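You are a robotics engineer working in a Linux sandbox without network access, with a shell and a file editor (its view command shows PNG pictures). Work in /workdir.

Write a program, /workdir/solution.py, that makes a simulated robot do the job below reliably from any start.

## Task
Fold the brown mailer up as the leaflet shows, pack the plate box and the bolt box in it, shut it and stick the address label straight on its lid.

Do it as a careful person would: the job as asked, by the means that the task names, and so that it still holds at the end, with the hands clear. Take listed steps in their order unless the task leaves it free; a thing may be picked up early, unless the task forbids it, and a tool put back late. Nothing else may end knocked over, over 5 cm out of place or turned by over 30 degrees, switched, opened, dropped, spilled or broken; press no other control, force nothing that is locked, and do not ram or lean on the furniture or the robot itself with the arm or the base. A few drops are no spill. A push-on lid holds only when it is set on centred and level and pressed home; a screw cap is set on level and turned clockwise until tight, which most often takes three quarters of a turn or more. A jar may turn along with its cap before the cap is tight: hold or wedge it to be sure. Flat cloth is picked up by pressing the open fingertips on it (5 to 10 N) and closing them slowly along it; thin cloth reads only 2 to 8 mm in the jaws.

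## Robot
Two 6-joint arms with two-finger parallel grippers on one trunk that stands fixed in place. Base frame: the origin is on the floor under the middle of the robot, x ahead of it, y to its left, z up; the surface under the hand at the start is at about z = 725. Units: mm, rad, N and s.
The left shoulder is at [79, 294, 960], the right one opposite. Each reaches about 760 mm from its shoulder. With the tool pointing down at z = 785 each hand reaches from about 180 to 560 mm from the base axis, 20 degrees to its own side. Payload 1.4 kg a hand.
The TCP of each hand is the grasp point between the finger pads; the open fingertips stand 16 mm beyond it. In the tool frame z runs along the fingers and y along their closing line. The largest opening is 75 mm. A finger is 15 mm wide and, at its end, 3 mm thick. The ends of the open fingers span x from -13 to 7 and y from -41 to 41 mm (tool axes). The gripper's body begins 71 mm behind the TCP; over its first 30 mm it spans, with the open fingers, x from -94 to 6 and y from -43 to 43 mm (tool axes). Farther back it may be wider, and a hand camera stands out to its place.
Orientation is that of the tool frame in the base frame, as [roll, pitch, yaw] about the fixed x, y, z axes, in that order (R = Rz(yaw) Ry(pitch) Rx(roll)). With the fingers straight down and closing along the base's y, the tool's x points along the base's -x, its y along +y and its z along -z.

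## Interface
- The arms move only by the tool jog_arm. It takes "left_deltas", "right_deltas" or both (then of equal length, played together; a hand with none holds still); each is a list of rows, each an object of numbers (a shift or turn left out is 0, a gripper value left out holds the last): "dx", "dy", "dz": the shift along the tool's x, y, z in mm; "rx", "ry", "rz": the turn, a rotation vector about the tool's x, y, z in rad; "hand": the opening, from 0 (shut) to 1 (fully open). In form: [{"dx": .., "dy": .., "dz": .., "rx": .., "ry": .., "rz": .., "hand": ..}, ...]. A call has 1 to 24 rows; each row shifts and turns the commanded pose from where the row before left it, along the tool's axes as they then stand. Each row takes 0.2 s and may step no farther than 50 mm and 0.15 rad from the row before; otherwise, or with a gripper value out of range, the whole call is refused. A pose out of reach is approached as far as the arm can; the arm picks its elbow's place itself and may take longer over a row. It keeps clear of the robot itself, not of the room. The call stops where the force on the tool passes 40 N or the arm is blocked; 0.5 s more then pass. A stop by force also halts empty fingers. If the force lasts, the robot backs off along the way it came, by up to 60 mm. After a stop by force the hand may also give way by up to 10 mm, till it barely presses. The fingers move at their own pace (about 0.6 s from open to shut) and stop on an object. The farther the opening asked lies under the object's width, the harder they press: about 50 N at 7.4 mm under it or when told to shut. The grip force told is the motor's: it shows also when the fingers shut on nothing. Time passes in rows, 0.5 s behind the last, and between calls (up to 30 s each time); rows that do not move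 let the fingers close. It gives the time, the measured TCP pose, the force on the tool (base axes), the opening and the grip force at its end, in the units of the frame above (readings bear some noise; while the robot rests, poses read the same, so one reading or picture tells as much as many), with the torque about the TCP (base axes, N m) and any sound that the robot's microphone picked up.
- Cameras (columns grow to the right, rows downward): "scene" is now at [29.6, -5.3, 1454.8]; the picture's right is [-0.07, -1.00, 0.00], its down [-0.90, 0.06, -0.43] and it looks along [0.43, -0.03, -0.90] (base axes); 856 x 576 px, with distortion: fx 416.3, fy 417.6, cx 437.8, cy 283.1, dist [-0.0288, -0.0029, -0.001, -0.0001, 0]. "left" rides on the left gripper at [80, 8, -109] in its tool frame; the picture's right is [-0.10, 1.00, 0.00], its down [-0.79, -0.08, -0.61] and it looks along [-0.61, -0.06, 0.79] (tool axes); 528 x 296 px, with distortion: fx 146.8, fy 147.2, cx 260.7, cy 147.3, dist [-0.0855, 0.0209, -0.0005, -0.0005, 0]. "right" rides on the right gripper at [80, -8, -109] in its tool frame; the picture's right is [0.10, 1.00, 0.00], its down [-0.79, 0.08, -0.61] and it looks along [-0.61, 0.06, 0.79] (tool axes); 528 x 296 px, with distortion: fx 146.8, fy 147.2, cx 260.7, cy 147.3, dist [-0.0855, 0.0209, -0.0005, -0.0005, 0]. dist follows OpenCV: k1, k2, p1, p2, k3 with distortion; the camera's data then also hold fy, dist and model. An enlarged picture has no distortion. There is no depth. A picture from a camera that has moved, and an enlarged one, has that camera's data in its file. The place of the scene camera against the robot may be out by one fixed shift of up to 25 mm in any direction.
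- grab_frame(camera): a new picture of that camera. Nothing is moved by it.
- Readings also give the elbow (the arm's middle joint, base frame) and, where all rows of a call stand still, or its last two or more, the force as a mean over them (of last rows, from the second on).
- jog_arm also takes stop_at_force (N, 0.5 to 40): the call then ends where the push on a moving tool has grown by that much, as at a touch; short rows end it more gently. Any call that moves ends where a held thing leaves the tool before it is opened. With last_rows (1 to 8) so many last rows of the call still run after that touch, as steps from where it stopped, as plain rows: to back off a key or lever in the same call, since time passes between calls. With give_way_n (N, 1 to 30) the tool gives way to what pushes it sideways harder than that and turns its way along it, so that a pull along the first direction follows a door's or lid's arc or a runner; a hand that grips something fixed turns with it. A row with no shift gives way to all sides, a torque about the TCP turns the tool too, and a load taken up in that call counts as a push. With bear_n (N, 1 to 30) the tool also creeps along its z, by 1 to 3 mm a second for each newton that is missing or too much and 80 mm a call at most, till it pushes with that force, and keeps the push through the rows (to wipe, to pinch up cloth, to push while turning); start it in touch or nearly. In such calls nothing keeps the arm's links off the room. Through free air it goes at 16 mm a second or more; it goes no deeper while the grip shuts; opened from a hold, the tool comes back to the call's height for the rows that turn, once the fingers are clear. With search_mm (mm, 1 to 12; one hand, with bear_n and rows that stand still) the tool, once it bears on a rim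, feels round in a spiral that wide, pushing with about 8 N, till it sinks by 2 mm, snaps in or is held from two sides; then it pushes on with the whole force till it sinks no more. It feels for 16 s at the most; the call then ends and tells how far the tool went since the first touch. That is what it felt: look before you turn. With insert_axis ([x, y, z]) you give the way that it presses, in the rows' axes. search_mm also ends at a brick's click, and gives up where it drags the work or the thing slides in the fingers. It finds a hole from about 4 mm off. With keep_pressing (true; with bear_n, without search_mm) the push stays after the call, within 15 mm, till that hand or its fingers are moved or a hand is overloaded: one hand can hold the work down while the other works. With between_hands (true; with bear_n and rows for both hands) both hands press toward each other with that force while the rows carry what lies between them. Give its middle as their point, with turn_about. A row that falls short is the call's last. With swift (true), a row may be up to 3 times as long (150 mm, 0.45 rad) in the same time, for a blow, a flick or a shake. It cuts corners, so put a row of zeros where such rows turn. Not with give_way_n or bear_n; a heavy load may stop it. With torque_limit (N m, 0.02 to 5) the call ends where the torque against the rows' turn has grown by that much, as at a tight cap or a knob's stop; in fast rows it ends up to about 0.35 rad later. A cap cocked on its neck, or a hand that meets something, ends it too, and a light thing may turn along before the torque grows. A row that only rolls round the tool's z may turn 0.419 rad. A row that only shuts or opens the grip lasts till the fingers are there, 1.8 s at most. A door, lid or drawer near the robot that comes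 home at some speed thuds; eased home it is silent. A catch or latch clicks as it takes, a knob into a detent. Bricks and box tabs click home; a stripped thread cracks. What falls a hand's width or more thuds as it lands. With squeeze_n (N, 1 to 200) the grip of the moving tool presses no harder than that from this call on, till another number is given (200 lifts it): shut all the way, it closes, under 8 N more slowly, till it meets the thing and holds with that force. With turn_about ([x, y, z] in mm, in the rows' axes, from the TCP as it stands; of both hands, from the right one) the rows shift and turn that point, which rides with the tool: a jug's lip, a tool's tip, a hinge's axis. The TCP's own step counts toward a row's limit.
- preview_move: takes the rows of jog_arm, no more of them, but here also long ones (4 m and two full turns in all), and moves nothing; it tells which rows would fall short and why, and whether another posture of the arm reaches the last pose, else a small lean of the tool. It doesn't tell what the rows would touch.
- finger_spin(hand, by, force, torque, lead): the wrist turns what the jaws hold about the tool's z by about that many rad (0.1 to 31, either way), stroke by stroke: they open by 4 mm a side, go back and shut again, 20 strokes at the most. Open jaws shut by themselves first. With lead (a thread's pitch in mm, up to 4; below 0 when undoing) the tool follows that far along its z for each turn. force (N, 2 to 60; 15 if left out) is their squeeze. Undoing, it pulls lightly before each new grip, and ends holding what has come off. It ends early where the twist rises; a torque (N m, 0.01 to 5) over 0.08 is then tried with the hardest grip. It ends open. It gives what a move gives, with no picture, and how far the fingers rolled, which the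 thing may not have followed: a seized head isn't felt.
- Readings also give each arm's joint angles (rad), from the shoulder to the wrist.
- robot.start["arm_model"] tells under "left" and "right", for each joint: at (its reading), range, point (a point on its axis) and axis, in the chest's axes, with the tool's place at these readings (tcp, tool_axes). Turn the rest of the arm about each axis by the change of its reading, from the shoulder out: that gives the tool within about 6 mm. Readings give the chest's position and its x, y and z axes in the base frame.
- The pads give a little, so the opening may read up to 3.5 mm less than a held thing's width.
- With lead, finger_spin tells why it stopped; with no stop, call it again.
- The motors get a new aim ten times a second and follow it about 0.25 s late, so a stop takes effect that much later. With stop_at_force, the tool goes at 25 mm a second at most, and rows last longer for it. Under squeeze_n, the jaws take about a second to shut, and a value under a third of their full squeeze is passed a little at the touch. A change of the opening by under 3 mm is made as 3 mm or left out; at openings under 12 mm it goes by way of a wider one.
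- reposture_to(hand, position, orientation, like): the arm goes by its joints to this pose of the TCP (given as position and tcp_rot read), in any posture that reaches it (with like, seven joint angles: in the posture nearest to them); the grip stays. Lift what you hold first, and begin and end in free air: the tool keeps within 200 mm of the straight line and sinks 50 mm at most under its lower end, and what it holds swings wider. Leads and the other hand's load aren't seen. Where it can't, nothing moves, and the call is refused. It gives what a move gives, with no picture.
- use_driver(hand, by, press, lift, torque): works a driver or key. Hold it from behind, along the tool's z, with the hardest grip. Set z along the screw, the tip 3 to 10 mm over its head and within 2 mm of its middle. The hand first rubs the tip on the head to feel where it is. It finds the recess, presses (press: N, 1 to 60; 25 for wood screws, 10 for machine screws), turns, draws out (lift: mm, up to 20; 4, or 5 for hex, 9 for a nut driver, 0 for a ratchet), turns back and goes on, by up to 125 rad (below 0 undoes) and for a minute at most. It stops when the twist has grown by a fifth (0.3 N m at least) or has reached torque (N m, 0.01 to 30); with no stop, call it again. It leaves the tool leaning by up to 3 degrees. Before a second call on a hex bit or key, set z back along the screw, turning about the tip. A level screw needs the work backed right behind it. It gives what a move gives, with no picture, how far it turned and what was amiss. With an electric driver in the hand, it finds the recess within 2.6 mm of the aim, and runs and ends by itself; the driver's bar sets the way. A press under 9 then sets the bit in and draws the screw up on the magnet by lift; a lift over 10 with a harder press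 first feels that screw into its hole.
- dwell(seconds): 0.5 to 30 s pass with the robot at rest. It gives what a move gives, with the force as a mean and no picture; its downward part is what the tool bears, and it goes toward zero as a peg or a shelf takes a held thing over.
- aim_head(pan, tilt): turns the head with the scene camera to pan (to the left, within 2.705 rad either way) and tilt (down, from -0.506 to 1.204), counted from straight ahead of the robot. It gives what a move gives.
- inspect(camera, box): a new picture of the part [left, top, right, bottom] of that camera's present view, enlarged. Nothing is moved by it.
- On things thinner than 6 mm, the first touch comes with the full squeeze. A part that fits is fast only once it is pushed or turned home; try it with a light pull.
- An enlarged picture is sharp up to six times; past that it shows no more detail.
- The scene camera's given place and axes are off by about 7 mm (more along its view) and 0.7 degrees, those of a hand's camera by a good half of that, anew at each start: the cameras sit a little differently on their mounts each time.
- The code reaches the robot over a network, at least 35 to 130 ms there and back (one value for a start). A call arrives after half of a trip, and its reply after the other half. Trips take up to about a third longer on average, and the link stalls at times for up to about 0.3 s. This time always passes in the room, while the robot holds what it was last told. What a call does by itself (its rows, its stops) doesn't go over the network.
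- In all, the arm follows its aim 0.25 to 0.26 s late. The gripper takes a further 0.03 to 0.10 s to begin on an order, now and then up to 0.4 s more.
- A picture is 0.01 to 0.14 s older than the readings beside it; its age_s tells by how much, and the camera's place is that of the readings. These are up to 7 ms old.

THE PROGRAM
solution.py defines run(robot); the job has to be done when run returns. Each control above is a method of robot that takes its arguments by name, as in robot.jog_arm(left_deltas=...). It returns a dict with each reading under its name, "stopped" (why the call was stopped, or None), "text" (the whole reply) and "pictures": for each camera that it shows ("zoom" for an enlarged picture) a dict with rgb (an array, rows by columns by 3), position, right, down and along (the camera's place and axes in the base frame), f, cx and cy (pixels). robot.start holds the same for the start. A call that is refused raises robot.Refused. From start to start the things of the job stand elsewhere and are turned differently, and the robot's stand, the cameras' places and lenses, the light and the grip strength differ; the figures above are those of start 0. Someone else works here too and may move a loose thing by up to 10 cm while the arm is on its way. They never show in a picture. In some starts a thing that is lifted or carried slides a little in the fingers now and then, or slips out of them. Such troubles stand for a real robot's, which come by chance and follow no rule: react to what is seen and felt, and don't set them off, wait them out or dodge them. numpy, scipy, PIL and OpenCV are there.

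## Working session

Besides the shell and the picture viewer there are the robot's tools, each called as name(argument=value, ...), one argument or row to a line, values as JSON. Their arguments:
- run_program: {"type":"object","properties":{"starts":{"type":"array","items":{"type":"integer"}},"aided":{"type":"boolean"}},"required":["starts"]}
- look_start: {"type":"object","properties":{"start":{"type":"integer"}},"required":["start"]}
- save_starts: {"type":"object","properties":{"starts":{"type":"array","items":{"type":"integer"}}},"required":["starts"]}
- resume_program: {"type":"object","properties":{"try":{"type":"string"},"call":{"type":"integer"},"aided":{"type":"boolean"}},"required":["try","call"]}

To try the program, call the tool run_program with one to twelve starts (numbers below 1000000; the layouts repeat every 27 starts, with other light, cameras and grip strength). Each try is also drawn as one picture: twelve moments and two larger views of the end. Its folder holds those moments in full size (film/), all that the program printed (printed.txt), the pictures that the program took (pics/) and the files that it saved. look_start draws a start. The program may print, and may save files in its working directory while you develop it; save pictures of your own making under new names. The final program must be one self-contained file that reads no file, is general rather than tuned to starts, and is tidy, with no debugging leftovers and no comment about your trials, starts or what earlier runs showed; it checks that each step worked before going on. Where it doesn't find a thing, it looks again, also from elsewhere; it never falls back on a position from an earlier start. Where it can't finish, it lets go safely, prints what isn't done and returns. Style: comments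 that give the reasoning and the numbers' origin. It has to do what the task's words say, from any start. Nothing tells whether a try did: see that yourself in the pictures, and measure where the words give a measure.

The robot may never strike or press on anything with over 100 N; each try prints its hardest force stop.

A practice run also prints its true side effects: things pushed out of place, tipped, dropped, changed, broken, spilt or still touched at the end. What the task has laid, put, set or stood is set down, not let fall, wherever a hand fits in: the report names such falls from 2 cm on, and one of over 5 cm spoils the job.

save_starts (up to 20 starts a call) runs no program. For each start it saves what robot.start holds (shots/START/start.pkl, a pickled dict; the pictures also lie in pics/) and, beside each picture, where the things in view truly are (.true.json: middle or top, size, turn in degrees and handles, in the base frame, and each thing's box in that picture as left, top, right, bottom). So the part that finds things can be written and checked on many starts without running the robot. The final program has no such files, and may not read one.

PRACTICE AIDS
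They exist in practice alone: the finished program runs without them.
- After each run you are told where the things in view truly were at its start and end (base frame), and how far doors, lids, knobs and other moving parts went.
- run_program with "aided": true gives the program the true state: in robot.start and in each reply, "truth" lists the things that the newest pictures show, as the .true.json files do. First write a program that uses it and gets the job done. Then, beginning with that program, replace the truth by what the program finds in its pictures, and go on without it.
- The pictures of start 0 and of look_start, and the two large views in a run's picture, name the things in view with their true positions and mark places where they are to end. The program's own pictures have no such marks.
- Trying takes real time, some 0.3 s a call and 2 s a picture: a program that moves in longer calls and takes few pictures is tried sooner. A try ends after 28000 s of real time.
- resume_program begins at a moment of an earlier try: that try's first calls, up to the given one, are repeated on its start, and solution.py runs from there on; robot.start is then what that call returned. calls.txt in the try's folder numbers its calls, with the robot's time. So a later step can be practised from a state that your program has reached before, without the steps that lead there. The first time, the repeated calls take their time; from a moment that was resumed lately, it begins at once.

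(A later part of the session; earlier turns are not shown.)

```bash
cd /workdir && grep -n "right side roll" runs/128_start2/log.txt | head -3; grep -v travel runs/128_start2/log.txt | awk '/right side wall/{f=1} f' | cut -c1-200 | head -70
```

```text
257:== 1130s right side roll
272:== 1172s right side roll
285:== 1216s right side roll
== 1021s right side wall locked
   arrange from [499.  20.] -75 worth [-320.] to [465. 167.] -95 worth 17
   route cost 28 space 16
   look share 0.77 moved [15. -3.] -1.2
      true/seen | err [3. 2.] 0.5
   arrange from [461. 152.] -96 worth [-13.] to [465. 167.] -95 worth 17
   route cost 8 space 16
   look share 0.61 moved [11. -2.] -0.3
      true/seen | err [4. 5.] 1.4
   arrange from [462. 156.] -96 worth [6.] to [465. 167.] -95 worth 17
   route cost 8 space 16
   look share 0.56 moved [ 7. -1.] 0.2
      true/seen | err [7. 7.] 2.9
   search 0.72 [452. 171. 725.] -99
   look share 0.88 moved [0. 3.] 0.4
      true/seen | err [4. 1.] -0.3
   arranged [455. 171.] -98 worth [12.]
== 1059s right back ear folded 
   approach 0.75
   pusher cost 107 180/52/-96 180/52/-96 180/52/-96 164/52/-113 164/52/-113 164/52/-113 164/52/-113 164/52/-113 147/52/-129 147/52/-129 147/52/-129 147/52/-129 138/65/-127 138/65/-127
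   look share 0.90 moved [ 1. -1.] 0.2
      true/seen Rbe=93/93 | err [3. 1.] -0.0
== 1100s right front ear folded
   pusher cost 78 160/39/-118 131/52/-133 131/52/-133 131/52/-133 131/52/-133 131/52/-133 131/52/-133 131/52/-133 131/52/-133 131/52/-133 138/65/-127 152/65/-113 166/65/-100 166/65/-100
   look share 0.90 moved [-0.  0.] -0.0
      true/seen | err [3. 1.] -0.1
== 1130s right side roll
   arrange from [453. 170.] -98 worth [12.] to [505. 167.] -82 worth 26
   route cost 16 space 9
   look share 0.89 moved [ 10. -10.] -2.3
      true/seen | err [3. 2.] 0.7
   arranged [497. 155.] -84 worth [18.]
   look share 0.88 moved [0. 0.] 0.1
      true/seen | err [2. 2.] 0.8
   BLOCKED the right side wall is not locked: the finger is held back
   look share 0.91 moved [-0.  1.] 0.3
      true/seen | err [2. 1.] 0.2
== 1172s right side wall locked RETRY
== 1172s right side roll
   arranged [498. 155.] -84 worth [20.]
   approach 0.82
   look share 0.91 moved [-0. -0.] 0.2
      true/seen | err [3. 1.] 0.4
   BLOCKED the right side wall is not locked: the finger is held back
   look share 0.90 moved [-0. -1.] -0.1
      true/seen | err [3. 2.] 0.3
== 1216s right side wall locked RETRY
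== 1216s right side roll
   arranged [497. 156.] -84 worth [20.]
   approach 0.82
   look share 0.88 moved [-1. -1.] 0.1
      true/seen | err [3. 1.] 0.4
   BLOCKED the right side wall is not locked: the finger is held back
   reset left
   look share 0.90 moved [-0. -0.] 0.0
      true/seen | err [3. 2.] 0.4
== 1261s right side wall locked RETRY
== 1261s right side roll
   arranged [496. 157.] -84 worth [20.]
   approach 0.81
   look share 0.90 moved [ 0. -0.] 0.1
      true/seen | err [3. 2.] 0.5
   BLOCKED the right side wall is not locked: the finger is held back
   look share 0.91 moved [-0. -0.] -0.1
      true/seen | err [2. 2.] 0.4
== 1304s right side wall locked RETRY
== 1304s right side roll
   arranged [495. 157.] -84 worth [20.]
   approach 0.80
   look share 0.90 moved [ 0. -1.] 0.0
```

```bash
cd /workdir && W=170 ./V 128_start2 'right side roll' 40; grep -v travel runs/128_start2/log.txt | head -30 | cut -c1-200
```

```text
== 1130s right side roll
 arrange from [453 170] -98 worth [12] to [505 167] -82 worth 26
 route cost 16 space 9
1140 drag l e[7 1 2] F[1 -1 3] w9/33 | Linner=90 Ltop=90 M[494 153 727]-85
1143 drag l e[8 -2 -1] F[1 -0 15] w9/33 
 look share 0.89 moved [10 -10] -2.3
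 true/seen | err [3 2] 0.7
 arranged [497 155] -84 worth [18]
 look share 0.88 moved [0 0] 0.1
 true/seen | err [2 2] 0.8
1150 roll_side l e[7 -4 -1] F[2 -1 14] w9/33 r e[5 1 1] F[-1 0 0] w0/41 
1152 track l e[8 -4 -1] F[0 -2 16] w9/33 r e[-10 -2 3] F[-1 1 -0] w0/42 
1153 track l e[8 -3 -1] F[-1 -2 15] w9/33 r e[-10 -5 2] F[1 -2 -0] w37/0 
1155 track l e[7 -3 -1] F[1 -4 16] w9/33 r e[-4 -8 -6] F[1 -3 2] w75/0 
1156 track l e[8 -3 -1] F[-0 -3 15] w9/33 r e[ 0 -18 -30] F[-0 1 -1] w75/0 
 BLOCKED the right side wall is not locked: the finger is held back
1159 recover l e[7 -3 -1] F[-0 -0 15] w9/32 r e[1 -1 -7] F[0 -2 -1] w75/0 
1164 recover l e[-1 -7 -6] F[-0 1 -1] w23/0 
 look share 0.91 moved [-0 1] 0.3
 true/seen | err [2 1] 0.2
== 1172s right side wall locked RETRY
== 1172s right side roll
 arranged [498 155] -84 worth [20]
 approach 0.82
1185 hold_wall l e[-1 -5 -2] F[-0 -0 0] w32/0 
1188 hold_wall l e[-1 -4 -2] F[-0 -1 1] w9/33 
1191 hold_wall l e[0 -5 -4] F[-1 0 14] w9/33 
 look share 0.91 moved [-0 -0] 0.2
 true/seen | err [3 1] 0.4
1193 roll_side l e[1 -5 -4] F[0 0 14] w9/33 r e[2 -1 1] F[0 -2 0] w0/42 
1196 track l e[1 -5 -4] F[1 0 14] w9/33 r e[-10 -2 2] F[-1 2 -2] w0/42 
1197 track l e[2 -5 -4] F[-1 1 13] w9/33 r e[-9 -5 1] F[1 1 -0] w37/0 
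1198 track l e[2 -5 -4] F[-0 -0 13] w9/33 r e[-4 -9 -5] F[0 -0 -0] w75/0 
1200 track l e[1 -5 -4] F[-1 -1 13] w9/33 r e[-1 -17 -29] F[-0 0 -1] w75/0 
 BLOCKED the right side wall is not locked: the finger is held back
1203 recover l e[1 -5 -4] F[-1 -1 14] w9/33 r e[0 -0 -5] F[0 -0 -0] w75/0 
1207 recover l e[-1 -7 -7] F[-0 1 -0] w23/0 | Ltop=88
 look share 0.90 moved [-0 -1] -0.1
 true/seen | err [3 2] 0.3
== 1216s right side wall locked RETRY
   search 0.91 [453.  59. 725.] -48
   sight plate box scene [398. 350. 735.] 65.0 local [-254.  152.   10.] -66.6
   sight bolt box scene [553. 475. 735.] 81.8 local [-244.  351.   10.] -49.8
   sight label scene [ 323. -233.  800.] -117.5 local [ 132. -291.   75.] -69.1
   search 0.91 [453.  59. 725.] -48
   calibrated misses [16. 15. 19. 21. 20. 20. 39.  4. 26. 22. 34. 23. 50. 31. 25. 21.  9.] scene 0.92 [ 11.  -1. -17.] [  -2.   -7.   11.   -6.    6.   25.   37.    5.   -3.   22.   27.   45.   -3.   
   look share 0.91 moved [0. 0.] 0.0
      true/seen | err [3. 0.] 0.3
   sight plate box scene [398. 342. 735.] 65.5 local [-256.  137.   10.] -66.8
   sight bolt box scene [548. 464. 734.] 82.2 local [-245.  330.    9.] -50.0
   sight label scene [ 331. -228.  800.] -116.9 local [ 121. -296.   75.] -69.2
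== 114s left side come off the
   arrange from [468.  60.] -48 worth [ -18.  -76. -120. -152.] to [480.  67.] -93 worth 26
   route cost 39 space 19
   slide 7 of 7 left 22 [-83.  84.] [  3.   0. -10.] right 23 [141. -99.] [  0.   0. -10.]
   approach 0.93
   approach 0.91
   slid miss [-4.  2.  0.] bias [1. 1. 0.] miss [-4. -1.  0.] bias [-1.  1.  0.]
   look share 0.92 moved [5. 6.] 6.2
      true/seen | err [3. 2.] 0.5
   arranged [485.  62.] -86 worth [  21. -320.   21. -320.]
   holder right free 58 apart 39 at [88.  0.  3.] z [-4.  0. -9.] x [-9.  0.  4.]
   approach 0.94
   look share 0.92 moved [ 0. -0.] -0.0
      true/seen Linner=16/17 | err [3. 1.] 0.5
   look share 0.92 moved [0. 0.] 0.0
      true/seen | err [3. 1.] 0.5
== 212s right side come off th
   arrange from [485.  61.] -86 worth [ -26. -298.  -47. -320.] to [515. 100.] -87 worth 26
   route cost 8 space 18
```

```bash
cd /workdir && grep -nE "Rinner|Rtop|Router|^==" runs/128_start2/verbose.txt | cut -c1-220 | head -40; ls runs/128_start2
```

```text
58:== 114s left side come off the
113:== 212s right side come off th
152:283s pry:1886 l e[-1 -0 -2] F[-0 0 20] w62/0 r e[-3 4 2] F[6 -0 21] w57/0 | Rinner=10
162: true/seen Rinner=10/14 | err [3 1] -0.0
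165:== 300s front wall stand
276:== 504s back wall stand
416:775s track:1860 l e[1 -1 -3] F[1 2 -0] w3/12 r e[0 -3 -2] F[-0 -4 28] w62/0 | back=50 Lwing=23 Router=2 M[489 22 730]-75
423:795s fold_back:1963 l e[-7 -6 -11] F[-1 -2 -1] w3/13 r e[1 -5 -3] F[-1 -1 28] w62/0 | Lwing=18 Router=0 M[487 22 727]-74
433:== 808s left side wall locked
435:== 808s left back ear folded i
456:== 853s left front ear folded 
471:== 885s back wall has sunk
482:== 901s front wall has sunk
496:== 925s left side roll
555:== 1021s right side wall locked
583:== 1059s right back ear folded 
604:== 1100s right front ear folded
619:== 1130s right side roll
645:== 1172s right side wall locked RETRY
646:== 1172s right side roll
672:== 1216s right side wall locked RETRY
673:== 1216s right side roll
685:1237s roll_side:2043 l e[-0 -5 -4] F[0 -1 14] w9/33 r e[10 1 -1] F[1 -0 1] w0/35 | Rinner=8
701:== 1261s right side wall locked RETRY
702:== 1261s right side roll
728:== 1304s right side wall locked RETRY
729:== 1304s right side roll
back_wall_has_sunk.pkl
back_wall_stand.pkl
calls.txt
film
film.png
front_wall_has_sunk.pkl
front_wall_stand.pkl
left_back_ear_folded_i.pkl
left_front_ear_folded_.pkl
left_side_come_off_the.pkl
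left_side_roll.pkl
left_side_wall_locked.pkl
log.txt
look01.pkl
look02.pkl
look03.pkl
look04.pkl
look05.pkl
look06.pkl
look07.pkl
look08.pkl
look09.pkl
look10.pkl
look11.pkl
look12.pkl
look13.pkl
look14.pkl
look15.pkl
look16.pkl
look17.pkl
look18.pkl
look19.pkl
look20.pkl
look21.pkl
look22.pkl
look23.pkl
look24.pkl
look25.pkl
look26.pkl
look27.pkl
look28.pkl
look29.pkl
look30.pkl
look31.pkl
look32.pkl
look33.pkl
look34.pkl
look35.pkl
look36.pkl
look37.pkl
look38.pkl
look39.pkl
marks.txt
pics
printed.txt
right_back_ear_folded_.pkl
right_front_ear_folded.pkl
right_side_come_off_th.pkl
right_side_roll.pkl
right_side_wall_locked.pkl
solution.py
strip0.jpg
strip1.jpg
verbose.txt
```

```bash
cd /workdir && sed -n 138,164p runs/128_start2/verbose.txt | cut -c1-200; echo; grep -h "true/seen.*[LR]inner" runs/12[568]_*/log.txt | grep -oE "[LR]inner=-?[0-9]+/-?[0-9]+" | awk -F'[=/]' '$2<40{print $2"/"$3}' | tr '\n' ' '
```

```text
 arranged [514 95] -86 worth [-245 -300 25 -320]
 holder left free 108 apart 31 at [-61 0 3] z [-0 -0 -10] x [-0 -10 0]
 travel left attempt 0 lack 0 need 20
261s travel:1556 l e[-3 -0 -1] F[-3 -4 0] w62/0 
 approach 0.91
263s stand:1618 l e[-2 -0 -0] F[-0 0 10] w62/0 
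265s stand:1618 l e[-0 -1 -1] F[1 -1 20] w62/0 
 travel right attempt 1 lack 0 need 20
270s travel:1556 l e[-1 -0 -1] F[-0 -0 19] w62/0 r e[1 -1 2] F[-1 1 -0] w75/0 
271s pry:1876 l e[-1 -1 -1] F[0 -1 18] w62/0 r e[1 -1 1] F[1 -1 1] w75/0 
274s pry:1879 l e[-1 -0 -2] F[-1 -0 20] w62/0 r e[3 -9 -6] F[3 -3 12] w75/0 
277s pry:1881 l e[-1 -0 -2] F[0 -0 19] w62/0 r e[3 -6 -4] F[0 -0 21] w75/0 
278s pry:1881 l e[-1 -0 -2] F[0 -1 19] w62/0 r e[0 -0 -0] F[1 -1 22] w75/0 
280s pry:1884 l e[-1 -0 -2] F[0 -1 19] w62/0 r e[-4 0 1] F[6 -0 21] w63/12 
283s pry:1886 l e[-1 -0 -2] F[-0 0 20] w62/0 r e[-3 4 2] F[6 -0 21] w57/0 | Rinner=10
286s pry:1888 l e[-1 -0 -2] F[0 -1 20] w62/0 r e[3 5 2] F[0 1 11] w75/0 
288s let_go:1623 l e[-1 -0 -1] F[0 1 20] w62/0 r e[1 2 -4] F[0 3 -2] w75/0 
290s let_go:1623 l e[-1 -0 -1] F[1 0 19] w62/0 r e[1 -2 -5] F[0 -1 -1] w75/0 
292s let_go:1623 l e[-3 -3 -7] F[-1 -3 -1] w62/0 
 travel left attempt 0 lack 0 need 20
296s travel:1556 l e[-0 -1 -1] F[-0 1 -0] w62/0 
 travel right attempt 0 lack 0 need 20
300s travel:1556 r e[0 3 -1] F[1 1 1] w75/0 
 look share 0.92 moved [-0 -0] -0.0
 true/seen Rinner=10/14 | err [3 1] -0.0
 look share 0.92 moved [0 0] -0.0
 true/seen | err [3 1] -0.0

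29/23 33/-0 34/-0 16/18 30/-1 35/-1 37/-0 38/-0 31/0 34/0 34/0 34/0 31/1 34/0 32/0 34/0 36/0 36/0 17/17 16/17 17/17 24/21 30/27 31/2 34/2 37/31 32/1 31/1 34/1 31/-0 35/-0 37/-1 38/-1 25/19 30/23 25/24 17/18 15/17 13/15 16/17 17/16 18/18 10/14 17/17 16/18 16/17 16/18 18/18 17/17 17/18 18/19 16/17 16/17 12/18 18/17 16/17 18/17 16/18 18/18 18/18 17/18 19/18 16/17 10/14 18/17 16/18 16/17 17/17 17/19 16/18 18/19 16/17 16/17 17/18 13/16 18/19 17/19 17/17 13/15 17/18 18/18 17/17 18/19 17/18 16/16 16/18 
```

```bash
cd /workdir && cat prysum.py; python3 prysum.py 128 | cut -c1-250 | head -60
```

```text
import sys,glob,re
for d in sorted(glob.glob(f'runs/{sys.argv[1]}_*')):
    L=open(d+'/verbose.txt').read().split('\n'); what=''; out=[]
    P=[(i,l) for i,l in enumerate(L) if ' pry:' in l or l.startswith('==') or 'true/seen' in l]
    cur=''
    for i,l in P:
        if l.startswith('=='):
            if re.search('come off|wall stand', l): out.append('\n  '+' '.join(l.split()[2:4])+':')
            what=l; continue
        if not re.search('come off|wall stand', what) or 'true/seen' in l: continue
        m=re.findall(r'([lr]) e(\[[^]]*\]) F(\[[^]]*\]) w(\d+)/(\d+)',l)
        m=[x for x in m if not(x[3] in('61','62') and x[4]=='0' and float(x[2][1:-1].split()[2])<19)] or m
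        t=l.split('|')[1] if '|' in l else ''
        out.append((m[0],t,int(re.search(r'pry:(\d+)',l)[1])))
    s=d.split('/')[1]; prev=None
    for o in out:
        if isinstance(o,str): s+=o; prev=None; continue
        (h,e,F,w,g),t,ln=o
        if prev!=f'{w}/{g}' and int(w)<74 or t: s+=f' {w}/{g}{t}'
        if prev and int(w)==75 and not prev.startswith('75'): s+=' ;'
        prev=f'{w}/{g}'
    print(s)
128_start13
  left side: 64/13 59/3 Linner=44 Ltop=2 75/0 Linner=17 Ltop=-0 ;
  right side: 62/0 58/0 Rinner=44 Rtop=2 74/0 Rinner=17 Rtop=-0
  front wall: 62/17 62/12 front=26 75/0 front=7 ; 63/15 59/13 front=52 M[392 220 726]-85 74/0 front=22
  back wall: 73/0 55/3 52/0 Rwing=26 73/0 Rwing=7 62/0 51/0 Rwing=51 72/0 Rwing=21
128_start2
  left side: 64/16 59/5 Linner=43 Ltop=2 75/0 Linner=16 Ltop=-0 ;
  right side: 62/0 62/0 Rinner=10
  front wall: 62/12 61/7 front=25 74/0 front=6 ; 61/12 60/4 front=49 74/0 front=20
  back wall: 73/0 56/2 52/0 Lwing=26 72/0 Lwing=7 55/3 51/0 Lwing=51 72/0 Lwing=21
128_start21
  left side: 63/10 58/0 Linner=18 ;
  right side: 62/0 ; 62/0 63/13 62/0 Rinner=42 Rtop=2 62/0 Rinner=16 Rtop=-0
  front wall: 61/14 61/10 front=26 74/0 front=6 ; 61/11 59/2 front=49 75/0 front=20 ;
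  back wall: 73/0 72/0 56/3 52/0 Lwing=26 72/0 Lwing=7 56/3 51/0 Lwing=51 73/0 Lwing=22
128_start25
  left side: 63/11 59/6 Linner=43 75/0 Linner=16 ;
  right side: 62/0 65/18 62/0 Rinner=44 Rtop=2 62/0 Rinner=17 Rtop=-0
  front wall: 62/0 ; 62/15 62/11 front=27 62/0 front=7 62/0 62/0 front=50 62/0 front=22
  back wall: 72/0 57/13 52/2 Lwing=26 73/0 Lwing=7 57/12 52/0 Lwing=52 72/0 Lwing=22
128_start28
  left side: 63/11 59/4 Linner=44 Ltop=2 75/0 Linner=17 Ltop=-0 ;
  right side: 63/8 59/5 Rinner=43 Rtop=2 75/0 Rinner=16 Rtop=-0 ;
  front wall: 62/14 61/10 front=25 74/0 front=6 ; 62/12 60/4 front=48 M[380 32 726]-97 75/0 front=21 ;
  back wall: 72/0 57/10 52/1 Rwing=27 73/0 Rwing=7 57/12 51/0 Rwing=53 72/0 Rwing=22
128_start35
  left side: 64/14 57/0 Linner=18 ;
  right side: 62/0 ; 62/0 58/1 Rinner=44 75/0 Rinner=16 ;
  front wall: 62/0 62/0 62/0 front=24 62/0 front=6 ; 62/0 62/0 front=48 62/0 front=19
  back wall: 62/0 73/0 62/0 62/0 Rwing=25 62/0 Rwing=6 62/0 Rwing=50 62/0 Rwing=21
128_start36
  left side: 64/15 59/0 Linner=44 Ltop=2 75/0 Linner=16 Ltop=-0 ;
  right side: 62/0 ; 62/0 62/0 Rinner=44 Rtop=2 62/0 Rinner=17 Rtop=-0
  front wall: 62/16 58/0 front=2 M[448 -75 726]-53 62/13 62/9 front=28 74/0 front=8 61/8 60/1 front=50 74/0 front=-0
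  front wall: 62/15 M[451 -74 726]-54 61/8 front=36 75/0 front=15 ; 62/14 59/0 front=59 75/0 front=26 ;
  back wall: 72/0 55/2 52/1 Lwing=26 73/0 Lwing=6 57/13 51/0 Lwing=50 73/0 Lwing=21
128_start41
  left side: 64/11 59/6 Linner=44 Ltop=2 75/0 Linner=17 Ltop=-0 ;
  right side: 64/14 58/0 Rinner=45 75/0 Rinner=17 ;
  front wall: 62/12 61/9 front=25 75/0 front=6 ; 61/12 60/3 front=49 75/0 front=20 ;
  back wall: 72/0 62/0 52/1 Rwing=26 62/0 Rwing=7 73/0 62/0 52/0 Rwing=52 62/0 Rwing=22
  back wall: 72/0 62/1 back=0 62/2 62/1 62/1 Rwing=51 62/1 Rwing=23 62/1 Rwing=69 62/1 Rwing=33
  back wall:
128_start46
  left side: 63/7 57/0 Linner=18 75/0 Linner=13 ;
  right side: 64/12 59/5 Rinner=44 Rtop=2 75/0 Rinner=17 Rtop=-0 ;
  front wall: 62/14 62/10 front=26 75/0 front=6 ; 62/13 59/14 front=49 75/0 front=20 ;
  back wall: 72/0 73/0 57/12 52/0 Lwing=25 72/0 Lwing=6 57/13 51/0 Lwing=50 72/0 Lwing=20
128_start47
  left side: 63/8 57/0 Linner=18 ;
  right side: 62/0 60/6 Rinner=44 Rtop=2 75/0 Rinner=17 Rtop=-0 ;
  front wall: 62/16 61/10 front=26 75/0 front=7 ; 60/8 M[416 -33 726]-89 59/1 front=50 75/0 front=20 ;
  back wall: 72/0 58/17 52/0 Rwing=27 72/0 Rwing=7 62/0 72/0 57/15 62/0 Rwing=52 62/0 Rwing=22
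128_start53
  left side: 64/14 57/0 Linner=18 ;
  right side: 64/12 59/1 Rinner=44 Rtop=2 62/0 Rinner=17 Rtop=-0
  front wall: 63/22 61/12 front=26 75/0 front=7 ; 62/14 59/13 front=51 75/0 front=22 ;
  back wall: 72/0 62/0 51/0 62/0 72/0 62/0 72/0 58/13 51/0 Rwing=45 62/0 Rwing=18
128_start6
  left side:
```

```bash
cd /workdir && X="approach|look share|let_go" W=190 ./V 128_start28 'left back ear folded' 95
```

```text
== 839s left back ear folded i
 holder right free 12 apart 344 at [118 -10 3] z [ 0 0 -10] x [10 0 0]
856 stand r[1 -1 10] 
858 stand r[0 -2 18] 
 pusher cost 32 0/52/-96 0/65/-94 0/52/-96 0/52/-96 0/52/-96 16/52/-80 16/52/-80 33/52/-63 33/52/-63 49/52/-47 49/52/-47 49/52/-47 65/52/-31 65/52/-31
863 push_flap l e[-1 2 4] F[0 1 1] w0/42 r[1 -2 18] 
865 track l e[1 2 -1] F[-0 2 -1] w0/42 r[-2 -0 18] | Lbe=22
867 track l e[0 1 -1] F[-2 -0 0] w0/43 r[1 -1 19] | Lbe=65
869 track l e[1 -0 0] F[-1 1 -3] w0/42 r[0 -1 18] | Lbe=107
871 track l e[1 3 4] F[0 0 -0] w0/42 r[-1 -1 19] | back=71 Lbe=145
872 track l e[0 2 5] F[-1 -1 1] w0/42 r[0 -0 18] | back=70 Lbe=153
884 push_flap l e[3 -1 -3] F[-1 -1 0] w0/42 r[2 -2 18] | Lbe=90
 true/seen back=70/68 Lbe=90/91 | err [-4 -2] -0.5
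== 887s left front ear folded 
 pusher cost 66 28/26/-15 40/39/-26 40/39/-26 40/39/-26 40/39/-26 28/26/-15 0/26/-22 0/26/-22 0/26/-22 0/26/-22 0/26/-22 0/26/-22 0/26/-22 0/26/-22
895 push_flap l e[1 -1 2] F[-0 0 1] w0/43 r[-1 -2 18] 
896 track l e[3 -6 0] F[-1 -1 -1] w0/42 r[2 -1 19] | front=73 Lfe=22
898 track l e[-0 -3 1] F[-0 -2 0] w0/42 r[1 -3 19] | Lfe=66
900 track l e[-0 -1 2] F[-1 0 0] w0/42 r[-0 0 20] | front=66 Lfe=107
901 track l e[-1 -3 -1] F[-1 2 -1] w0/42 r[-1 0 20] | front=62 Lfe=144
902 track l e[-1 -2 0] F[-0 1 1] w0/42 r[0 0 19] | front=61 Lfe=154
912 push_flap l e[1 -1 -1] F[0 1 -2] w0/42 r[1 -1 18] | Lfe=90
 true/seen front=61/61 Lfe=90/90 | err [-3 -2] -0.4
== 916s back wall has sunk
 pusher cost 62 14/65/-49 0/78/-76 0/65/-76 0/65/-76
923 push_flap l e[-0 1 4] F[-1 3 -1] w0/42 r[0 -1 19] 
925 track l e[-3 6 -3] F[-3 4 -1] w0/43 r[1 -1 19] | back=84 Lwing=29
930 push_flap l e[3 -3 -4] F[0 1 -1] w0/42 r[1 -1 19] | back=79 Lwing=13 lid=-1
 true/seen back=79/81 | err [-3 -2] 0.0
== 933s front wall has sunk
 pusher cost 83 28/26/-174 55/26/173 20/39/153 20/39/153 20/39/153
939 push_flap l e[-1 -0 3] F[0 -1 0] w0/42 r[-1 -1 18] 
942 track l e[-1 5 4] F[-1 -4 0] w0/42 r[-1 2 18] | front=88
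942 track l e[-2 1 1] F[-0 -3 -2] w0/42 r[-0 1 18] 
947 push_flap l e[1 0 0] F[1 2 -1] w0/42 r[-0 -2 20] | front=68
 true/seen front=68/67 | err [-3 -2] -0.3
== 950s front wall has sunk RETRY
 pusher cost 27 0/26/158 28/26/145 28/26/145 28/26/145 28/26/145
960 push_flap l e[1 2 4] F[-0 -0 0] w0/42 r[0 -1 18] 
961 track l e[-2 3 4] F[-1 -4 -1] w0/42 r[-0 1 20] | front=89
962 track l e[-3 -0 1] F[-1 -4 -0] w0/43 r[-1 2 18] 
966 push_flap l e[-1 -2 -1] F[1 -0 -1] w0/42 r[1 -1 18] | front=68
 true/seen | err [-4 -2] -0.5
== 973s front wall has sunk RETRY
 pusher cost 26 0/26/158 28/26/145 28/26/145 28/26/145 28/26/145
982 push_flap l e[0 2 4] F[-0 -0 1] w0/42 r[1 -2 18] 
984 track l e[-2 3 3] F[-3 -5 -1] w0/42 r[-2 3 18] | front=88
985 track l e[-3 -0 1] F[-2 -5 -0] w0/42 r[-0 3 18] 
989 push_flap l e[-1 -1 -1] F[1 1 0] w0/42 r[1 -1 18] | front=68
 true/seen | err [-3 -2] 0.3
== 995s front wall has sunk RETRY
 pusher cost 24 0/26/158 28/26/145 28/26/145 28/26/145 28/26/145
1004 push_flap l e[0 3 5] F[-1 0 2] w0/43 r[-0 -1 18] 
1006 track l e[-3 3 4] F[0 -2 -1] w0/42 r[-0 -0 18] | front=89
1007 track l e[-4 -0 2] F[-1 -3 -1] w0/42 r[1 0 18] 
1011 push_flap l e[-2 -1 -1] F[0 0 -2] w0/42 r[0 -3 17] | front=68
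 true/seen | err [-4 -1] 0.1
CRASH GiveUp('the front wall has sunk') run:2921 persist:2602 <lambda>:2920 fold_side:2673 ensure:2589 attempt:2668 ensure:2586
SNAP 13 1018s crash: Lbe=90 Lfe=90 Rinner=16 Rwing=5 back=79 front=68 | [391.0, 25.0, 727.0] yaw -93 tilt 0 | plate [-418 -26 8] -82.0 t0 | bolt [-218 198 7] -13.0 t0 | addre [349 -46 73] 1.
END real 1228s cpu 146s sim 1018s calls 472
```

```bash
cd /workdir && sed -n 1,140p src/a_base.py
```

```text
import contextlib
import itertools
import re

import cv2
import numpy as np
from scipy import ndimage
from scipy.spatial import cKDTree
from scipy.spatial.transform import Rotation

UP = np.array([0.0, 0.0, 1.0])
HANDS = ("left", "right")
OTHER = {"left": "right", "right": "left"}
# The sign of the mailer's x on each hand's side (x runs to the robot's right, y to the lid).
SIDE = {"left": -1, "right": 1}


class GiveUp(Exception):
    """The job cannot go on; the text says what is not done."""


class Blocked(Exception):
    """A move ended before its last row."""


# ---------------------------------------------------------------- geometry

def vec(*v):
    return np.array(v, float)


def unit(v):
    return v / np.maximum(np.linalg.norm(v, axis=-1, keepdims=True), 1e-12)


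def turn(rotvec):
    return cv2.Rodrigues(np.asarray(rotvec, float))[0]


def rotvec(R):
    return Rotation.from_matrix(R).as_rotvec()


def sin(deg):
    return np.sin(np.radians(deg))


def cos(deg):
    return np.cos(np.radians(deg))


def wrap(deg):
    return (deg + 180) % 360 - 180


def yawed(deg):
    return Rotation.from_rotvec(np.radians(deg)[..., None] * UP).as_matrix()


def axes(z, x):
    """The tool attitude with its fingers along z and its camera side as near to x as can be."""
    z = unit(np.asarray(z, float))
    x = unit(x - z * (x @ z))
    return np.column_stack([x, np.cross(z, x), z])


def pointing(azimuth, tilt, camera):
    """Fingers `tilt` degrees off straight down towards `azimuth`, the camera on the side `camera`."""
    return axes(vec(cos(azimuth) * sin(tilt), sin(azimuth) * sin(tilt), -cos(tilt)),
                vec(cos(camera), sin(camera), 0))


class Frame:
    """A place on the table, or an array of them: an origin and a turn about the vertical."""

    def __init__(self, origin, yaw):
        self.origin, self.yaw = np.asarray(origin, float), np.asarray(yaw, float)
        self.R = yawed(self.yaw)

    def __call__(self, *p):
        return self.origin + (self.R @ np.asarray(p[0] if len(p) == 1 else p, float)[..., None])[..., 0]

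    def __getitem__(self, index):
        return Frame(self.origin[index], self.yaw[index])

    def local(self, p):
        return ((np.asarray(p, float) - self.origin)[..., None, :] @ self.R)[..., 0, :]

    def inverse(self):
        return Frame(self.local(np.zeros(3)), -self.yaw)


def cheapest_chain(costs, links):
    """One option for each station, such that their costs and those of the links between them sum to least."""
    total, choices = costs[0], []
    for cost in costs[1:]:
        ways = total + links
        choices.append(ways.argmin(1))
        total = cost + ways.min(1)
    chain = [total.argmin()]
    for choice in choices[::-1]:
        chain.insert(0, choice[chain[0]])
    return chain, total.min()


# ---------------------------------------------------------------- the arms

# The middle of the shut fingertips in the tool frame (task sheet: 16 mm beyond the TCP).
TIP = vec(1, 0, 16)
OPEN = 75.0
# The edge of the gripper's body behind the fingers' straight side (task sheet).
PALM = vec(6, 0, -71)


def fingertip(R, towards, opening=OPEN):
    """The tool point at the tip of that finger which lies towards the given direction. The tip is
    12 mm wide, so a leaning finger stands on its lower corner."""
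    return TIP + vec(-6 * np.clip(R[2, 0] / 0.15, -1, 1), np.sign(R[:, 1] @ towards) * (opening / 2 + 1), 0)


def leading(R, push):
    """The point of the shut fingertips (12 by 5 mm) that comes first in the direction `push`."""
    return TIP + np.clip(unit(push) @ R / 0.3, -1, 1) * (6, 2.5, 0)


def _attitudes(step=13):
    tilts = np.arange(0, 80, step)
    ways = [(a, t) for t in tilts for a in np.linspace(0, 360, int(360 * sin(t) / step) + 1, endpoint=False)]
    return np.array([pointing(a, t, a) @ yawed(roll) for a, t in ways for roll in range(0, 360, 20)])


# All attitudes with the fingers pointing below the level, and what it costs to swing from one to another.
ATTITUDES = _attitudes()
SWING = np.degrees(np.arccos(np.clip((np.inner(*[ATTITUDES.reshape(-1, 9).astype(np.float32)] * 2) - 1) / 2, -1, 1)))
SWING_COST = np.where(SWING < 25, 0.02 * SWING ** 2, np.inf)


class Aim:
    """A waypoint, or an array of them: tool point `at` on `point` with attitude R, exerting `force` there."""
```

```bash
cd /workdir && cat tmp/fw.py; python3 tmp/fw.py 128 | cut -c1-260; W=170 X="approach|look share|let_go" ./V 128_start28 'front wall stand' 70 | tail -32
```

```text
import re,glob,sys
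for n in sys.argv[1:]:
  for f in sorted(glob.glob(f'runs/{n}_start*/verbose.txt'),key=lambda s:int(s.split('start')[1].split('/')[0])):
    cur={}; out=[]
    for l in open(f):
        if l.startswith('=='):
            w=' '.join(l.split()[2:])
            if re.search('back wall stand|ear|roll|sunk|wing is',w): out.append(f"{re.sub('(left|right) ',lambda m:m[1][0].upper(),w).replace(' folded','').replace(' ear','e').replace(' RETRY','!').replace(' wall','').replace('side ','').replace(' has','').replace('  ',' ').strip()}:{cur.get('front')}/{cur.get('back')}")
        elif 'true/seen' in l:
            for m in re.finditer(r'(front|back)=(-?\d+)/(-?\d+)',l):
                cur[m[1]]=m[2]
                if abs(int(m[2])-int(m[3]))>9: out.append(f'<{m[0]}>')
        elif '|' in l:
            for m in re.finditer(r' (front|back)=(-?\d+)',l.split('|')[1]): cur[m[1]]=m[2]
    print(f.split('/')[1],' '.join(out)[:420])
128_start2 back stand:77/None Lbacke i:77/79 Lfronte:77/68 back sunk:70/68 front sunk:70/79 Lroll:77/79 Rbacke:88/88 Rfronte:88/88 Rroll:88/88 Rroll:88/88 Rroll:88/88 Rroll:88/88 Rroll:88/88
128_start6 back stand:79/None Lbacke i:79/74 Lfronte:79/64 back sunk:70/64 front sunk:70/78 Lroll:79/78 Rbacke:88/88 Rfronte:88/88 Rroll:88/88
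128_start13 back stand:78/None Lbacke i:78/72 Lfronte:78/64 back sunk:71/64 front sunk:71/78 Lroll:78/78 Lroll:78/78 Lroll:78/78 Lroll:78/78 Lroll:78/78
128_start21 back stand:79/None Lbacke i:76/78 Lfronte:76/66 back sunk:72/66 front sunk:72/78 Lroll:79/78 Rbacke:88/87 Rfronte:88/87 Rroll:88/87
128_start25 back stand:78/None Lbacke i:78/78 Lfronte:78/66 back sunk:71/66 front sunk:71/78 Lroll:78/78 back sunk:78/78 Lroll:78/78 Rbacke:88/87 Rfronte:88/87 Rroll:88/87
128_start28 back stand:68/None Lbacke i:68/79 Lfronte:68/70 back sunk:61/70 front sunk:61/79 front sunk!:68/79 front sunk!:68/79 front sunk!:68/79
128_start35 back stand:78/None Lbacke i:78/73 Lfronte:78/67 back sunk:72/67 front sunk:72/79 Lroll:78/79 Rbacke:88/88 Rfronte:88/88 Rroll:88/88
128_start36 back stand:78/None Lbacke i:78/75 Lfronte:78/66 back sunk:71/66 front sunk:71/79 Lroll:78/79 front sunk:76/78 Lroll:78/78 Lroll:78/79 Lroll:78/79 Lroll:78/79 Rbacke:88/88 Rfronte:88/88 Rroll:88/88
128_start41 back stand:79/None <back=31/-1> <back=31/-0> <back=31/57> <back=31/77> back stand!:79/31 <back=31/0> <back=31/0> <back=29/-0> <back=29/0> <back=25/-4> <back=25/-4> <back=24/-4> <back=24/-4> <back=7/-3> <back=6/-4> <back=6/-5> <back=6/-6> <back=6/-6
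128_start46 back stand:79/None Lbacke i:79/78 Lfronte:79/66 back sunk:73/66 front sunk:73/78 Lroll:79/78 back sunk:79/78 Lroll:79/78 Rbacke:88/87 Rfronte:88/87 Rroll:88/87
128_start47 back stand:79/None Lbacke i:79/75 Lfronte:79/67 back sunk:72/67 front sunk:72/78 Lroll:79/78 Rbacke:87/87 Rfronte:87/87 Rroll:87/87
128_start53 back stand:79/None Lbacke i:79/73 Lfronte:79/66 back sunk:72/66 front sunk:72/79 Lroll:79/79 Rbacke:88/88 Rfronte:88/88 Rroll:88/88 Rroll:88/88 Rroll:88/88 Rroll:88/88
376 draw l e[0 -3 -1] F[-0 -1 -1] w0/43 r e[-2 -1 -5] F[3 -4 0] w0/39 
 true/seen | err [-3 -1] 0.5
 arranged [375 31] -97 worth [13 -18]
 holder right free 25 apart 38 at [44 -12 3] z [-5 -3 -8] x [-7 -4 6]
394 stand r[2 -1 11] 
397 stand r[0 -3 19] 
401 pry l e[-1 1 3] F[-1 -0 2] w75/0 r[0 -3 18] 
404 pry l e[-3 -3 -1] F[-1 1 10] w75/0 r[-0 -1 18] 
406 pry l e[-3 -6 -3] F[2 2 16] w75/0 r[-1 -2 19] 
407 pry l e[0 -0 -0] F[0 2 18] w75/0 r[-1 -1 19] 
409 pry l[-0 -8 17] r[-0 -0 19] 
411 pry l e[-1 3 -1] F[-0 -12 19] w61/10 r[-1 -1 17] | front=25
414 pry l e[2 -4 0] F[-0 0 12] w74/0 r[0 -2 19] | front=6
416 pry l e[1 -0 3] F[-0 -0 1] w75/0 r[-0 -1 18] 
419 pry l e[-2 -4 -0] F[2 1 8] w75/0 r[1 -1 19] 
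421 pry l e[-2 -7 -3] F[2 0 17] w75/0 r[-1 -0 19] 
422 pry l e[1 -1 -0] F[1 3 17] w75/0 r[-1 -1 18] 
424 pry l[1 -8 18] r[0 -1 20] 
427 pry l e[-1 5 -2] F[-0 -11 18] w60/4 r[-1 0 17] | front=48 M[380 32 726]-97
430 pry l e[1 -1 0] F[1 0 10] w75/0 r[-0 -0 18] | front=21
 true/seen | err [-3 -2] -0.3
 arrange from [377 30] -97 worth [-51 -159] to [380 47] -114 worth 22
 route cost 12 space 9
 slide 4 of 4 left 25 [-86 -40] [ 0 0 -10] right 20 [75 221] [5 0 -9]
466 draw l e[1 0 -0] F[0 1 9] w0/42 
467 draw l e[-0 -0 -1] F[-0 0 12] w0/42 
470 draw r e[0 -1 0] F[-1 0 9] w0/41 
472 draw r e[1 -1 -1] F[-0 0 14] w0/41 
474 draw l e[4 3 -1] F[4 3 15] w0/42 r e[-5 6 -2] F[-2 3 13] w0/40 | M[371 36 726]-100
476 draw l e[-1 -4 -1] F[3 -5 13] w0/42 r e[-3 -1 -4] F[-4 4 11] w0/40 | M[369 41 726]-105
477 draw l e[2 -9 -1] F[-0 -6 12] w0/42 r e[-5 -3 -2] F[-6 -2 13] w0/40 | M[379 41 726]-108
478 draw l e[1 -3 -1] F[1 -8 12] w0/43 r e[-2 -2 -2] F[-4 -3 14] w0/40 
```

```bash
cd /workdir && W=170 X="approach|look share|let_go|draw" ./V 128_start28 '^478s' 40; echo; W=170 X="approach|look share|let_go|draw|pry" ./V 128_start25 'front wall stand' 50 | grep -E "track|fold_front|stand"
```

```text
== 218s front wall stand
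299 stand l[-0 -1 10] 
301 stand l[1 -1 19] 
411 stand l e[-1 -1 -1] F[-1 -2 9] w61/0 
413 stand l e[-1 0 -2] F[0 -1 23] w61/0 
415 fold_front l e[-1 0 -2] F[1 1 23] w61/0 r e[-1 0 1] F[0 -1 1] w40/0 
418 track l e[0 -1 -2] F[1 3 21] w61/0 r e[-3 5 4] F[1 -3 -4] w40/1 | front=42
419 track l e[0 -3 -3] F[2 4 23] w61/0 r e[-4 11 8] F[2 -5 -2] w41/2 | front=59
420 track l e[0 -3 -3] F[1 4 21] w61/0 r e[-3 11 5] F[-2 -2 -4] w41/2 | front=65
421 track l e[1 -3 -3] F[0 4 22] w61/0 r e[-1 10 2] F[-2 -4 -3] w41/2 | front=73 M[447 107 727]-91
422 track l e[1 -3 -3] F[1 3 22] w61/0 r e[-1 8 0] F[1 -7 1] w41/2 | front=86
423 track l e[1 -3 -4] F[0 3 22] w61/0 r e[-0 9 -0] F[-0 -6 -0] w41/2 | front=103
424 track l e[1 -2 -4] F[1 3 22] w61/0 r e[-0 9 -2] F[-0 -6 2] w41/2 | front=120
425 track l e[1 -1 -3] F[1 3 22] w61/0 r e[-0 7 -2] F[-1 -4 3] w40/1 | front=132
436 fold_front l e[0 1 -2] F[-0 -1 22] w61/0 r e[2 -0 -4] F[-0 0 -0] w40/0 | front=78
== 447s back wall stand
483 stand r[1 -2 11] 
485 stand r[0 -2 20] 
604 stand r[0 -1 12] 
```

```bash
cd /workdir && grep -n "fold_front" runs/128_start28/verbose.txt | head; awk '/^478s/{f=1} f' runs/128_start28/verbose.txt | grep -vE "draw|travel" | head -30 | cut -c1-190
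```

```text
299:512s fold_front:1927 l e[-0 -2 1] F[-0 -1 0] w40/0 r e[1 -0 -2] F[-1 -1 22] w61/0 
308:533s fold_front:1931 l e[-1 -2 -2] F[-0 0 -0] w40/0 r e[-1 1 -2] F[0 -1 22] w61/0 | front=68
 slid miss [1 1 0] bias [3 1 0] miss [2 -1 0] bias [1 -2 0]
 look share 0.93 moved [6 2] 4.7
 true/seen front=21/21 | err [-3 -1] -0.3
 arranged [380 40] -109 worth [ 15 -209]
 holder right free 29 apart 43 at [59 25 3] z [-0 -0 -10] x [-0 -10 0]
 approach 0.89
507s stand:1618 r e[2 1 -1] F[1 -0 9] w62/0 
509s stand:1618 r e[1 0 -2] F[-1 1 23] w61/0 
512s fold_front:1927 l e[-0 -2 1] F[-0 -1 0] w40/0 r e[1 -0 -2] F[-1 -1 22] w61/0 
514s track:1860 l e[-0 3 3] F[-0 -4 -2] w40/2 r e[1 -3 -2] F[-1 2 21] w61/0 | front=42
515s track:1860 l e[-1 12 6] F[-1 -5 -3] w40/2 r e[1 -3 -2] F[-1 4 22] w61/0 | front=59
516s track:1860 l e[-1 13 5] F[0 -4 -5] w41/3 r e[0 -3 -2] F[0 4 22] w61/0 | front=67
517s track:1860 l e[-3 11 3] F[-1 -4 -2] w40/2 r e[1 -4 -3] F[-3 5 22] w61/0 | front=74 M[385 42 727]-111
518s track:1860 l e[-7 16 2] F[-1 -5 -1] w40/2 r e[0 -3 -3] F[-3 4 22] w61/0 | front=81 M[393 42 727]-115
519s track:1860 l e[-7 13 1] F[-1 -5 -2] w40/2 r e[0 -2 -2] F[-2 3 21] w61/0 | front=89
520s track:1860 l e[-5 13 2] F[-0 -6 0] w40/2 r e[0 -2 -3] F[-2 5 21] w61/0 | front=105
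521s track:1860 l e[-5 6 -0] F[1 -6 4] w40/1 r e[0 -2 -3] F[-3 3 23] w61/0 | front=115
533s fold_front:1931 l e[-1 -2 -2] F[-0 0 -0] w40/0 r e[-1 1 -2] F[0 -1 22] w61/0 | front=68
535s let_go:1623 r e[1 -1 -3] F[1 0 -0] w62/0 
 look share 0.82 moved [-3 9] -5.5
 true/seen front=68/70 | err [-4 -2] 0.2
== 544s back wall stand
 arrange from [389 40] -115 worth [-136 -157 -320] to [355 27] -111 worth 26
 route cost 12 space 12
 slide 4 of 4 left 24 [-86 -40] [ 0 0 -10] right 20 [75 221] [5 0 -9]
 approach 0.77
 approach 0.73
 slid miss [0 -2 0] bias [-0 -2 0] miss [3 0 0] bias [4 0 0]
 look share 0.79 moved [-8 7] -1.3
 true/seen | err [-4 -2] 0.3
```

```bash
cd /workdir && grep -v travel runs/128_start41/log.txt | awk '/back wall stand/{f=1} f' | cut -c1-170 | grep -vE "route cost|slid miss|slide " | head -90
```

```text
== 397s back wall stand
   arrange from [419. 162.] -79 worth [-320. -178. -320.] to [325.  87.] -50 worth 24
   approach 0.92
   approach 0.92
   look share 0.87 moved [-2. 15.] -4.2
      true/seen | err [-2. -1.] 0.8
   arrange from [335.  98.] -54 worth [ -94.   -8. -320.] to [325.  87.] -50 worth 24
   approach 0.82
   approach 0.81
   look share 0.82 moved [-1.  2.] -0.4
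      true/seen | err [-1. -1.] 0.6
   arranged [326.  88.] -50 worth [-114.   24. -320.]
   holder left free 9 apart 9 at [-61.  23.   3.] z [ 5. -3. -8.] x [ 7. -4.  6.]
   approach 0.78
   look share 0.81 moved [ 2. -1.] 0.2
      true/seen | err [-2. -0.] 0.9
   arrange from [326.  87.] -50 worth [-320.] to [370. 160.] -90 worth 10
   approach 0.79
   approach 0.75
   look share 0.91 moved [ 4. -5.] 6.0
      true/seen | err [-1.  1.] 0.0
   arrange from [365. 156.] -84 worth [-36.] to [370. 160.] -90 worth 10
   approach 0.87
   approach 0.83
   look share 0.89 moved [0. 4.] -0.1
      true/seen | err [-1.  1.] 0.9
   arrange from [374. 160.] -90 worth [3.] to [370. 160.] -90 worth 10
   approach 0.88
   approach 0.84
   look share 0.90 moved [0. 3.] -0.1
      true/seen | err [-2.  1.] 0.9
   arranged [373. 160.] -90 worth [4.]
   holder left free 8 apart 157 at [-92.   0.   3.] z [ 4.  0. -9.] x [9. 0. 4.]
   approach 0.87
   holder left free -2 apart 223 at [-160.  -19.    3.] z [ 4.  0. -9.] x [9. 0. 4.]
   approach 0.55
   search 0.82 [368. 163. 725.] -91
   BLOCKED the back wall does not stand: the mailer is not where it was
   look share 0.21 moved [5. 3.] -0.1
      true/seen back=31/-1! | err [  6. -11.] 8.7
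   search 0.64 [344. 171. 725.] -100
   look share 0.65 moved [-1.  9.] -0.0
      true/seen back=31/-0! | err [-11.   2.] 0.4
   search 0.18 [357. 170. 725.] -101
   search 0.06 [496. 197. 725.] 116
   look share 0.42 moved [ 5. -5.] 1.4
      true/seen back=31/57! | err [-12.  -4.] 0.4
   search 0.12 [375. 169. 725.] -104
   search 0.16 [384. 166. 725.] 81
   look share 0.09 moved [-2.  3.] 0.1
      true/seen back=31/77! Lwing=0/24! | err [16. -4.] -179.1
== 733s back wall stand RETRY
   arrange from [353. 171.] -100 worth [-320. -204. -250.] to [325.  87.] -50 worth 24
   approach 0.42
   search 0.58 [343. 170. 725.] -99
   BLOCKED arrange: the mailer is not where it was
   look share 0.46 moved [-2. 10.] -0.5
      true/seen back=31/0! | err [-11.   2.] 0.4
   search 0.60 [346. 171. 725.] -100
   look share 0.48 moved [-1.  7.] -0.1
      true/seen back=31/0! | err [-11.   2.] 0.4
   arrange from [353. 171.] -100 worth [-320. -203. -250.] to [325.  87.] -50 worth 24
   approach 0.68
   approach 0.01
   search 0.32 [358. 177. 725.] -103
   search 0.35 [355. 177. 725.] -103
   BLOCKED arrange: the mailer is not where it was
   look share 0.53 moved [-5. -8.] -2.9
      true/seen back=29/-0! | err [-9.  3.] 0.5
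   search 0.55 [349. 184. 725.] -105
   look share 0.53 moved [ 0. -1.] -0.0
      true/seen back=29/0! | err [-9.  3.] 0.5
   arrange from [348. 184.] -105 worth [-320. -257. -196.] to [325.  87.] -50 worth 24
   approach 0.59
   search 0.59 [349. 183. 725.] -105
   approach 0.14
   search 0.46 [353. 189. 725.] -109
   search 0.42 [353. 190. 725.] -109
   BLOCKED arrange: the mailer is not where it was
   look share 0.33 moved [-2. 11.] -0.3
      true/seen back=25/-4! | err [15. -4.] 0.4
   search 0.56 [344. 193. 725.] -110
   look share 0.33 moved [-2. 21.] 0.2
      true/seen back=25/-4! | err [15. -4.] 0.4
   search 0.55 [344. 193. 725.] -110
   look share 0.36 moved [-2. 21.] 0.4
      true/seen | err [14. -4.] 0.6
   arrange from [364. 187.] -109 worth [-320. -320. -231.] to [325.  87.] -50 worth 24
   approach 0.44
   search 0.41 [360. 187. 725.] -109
```

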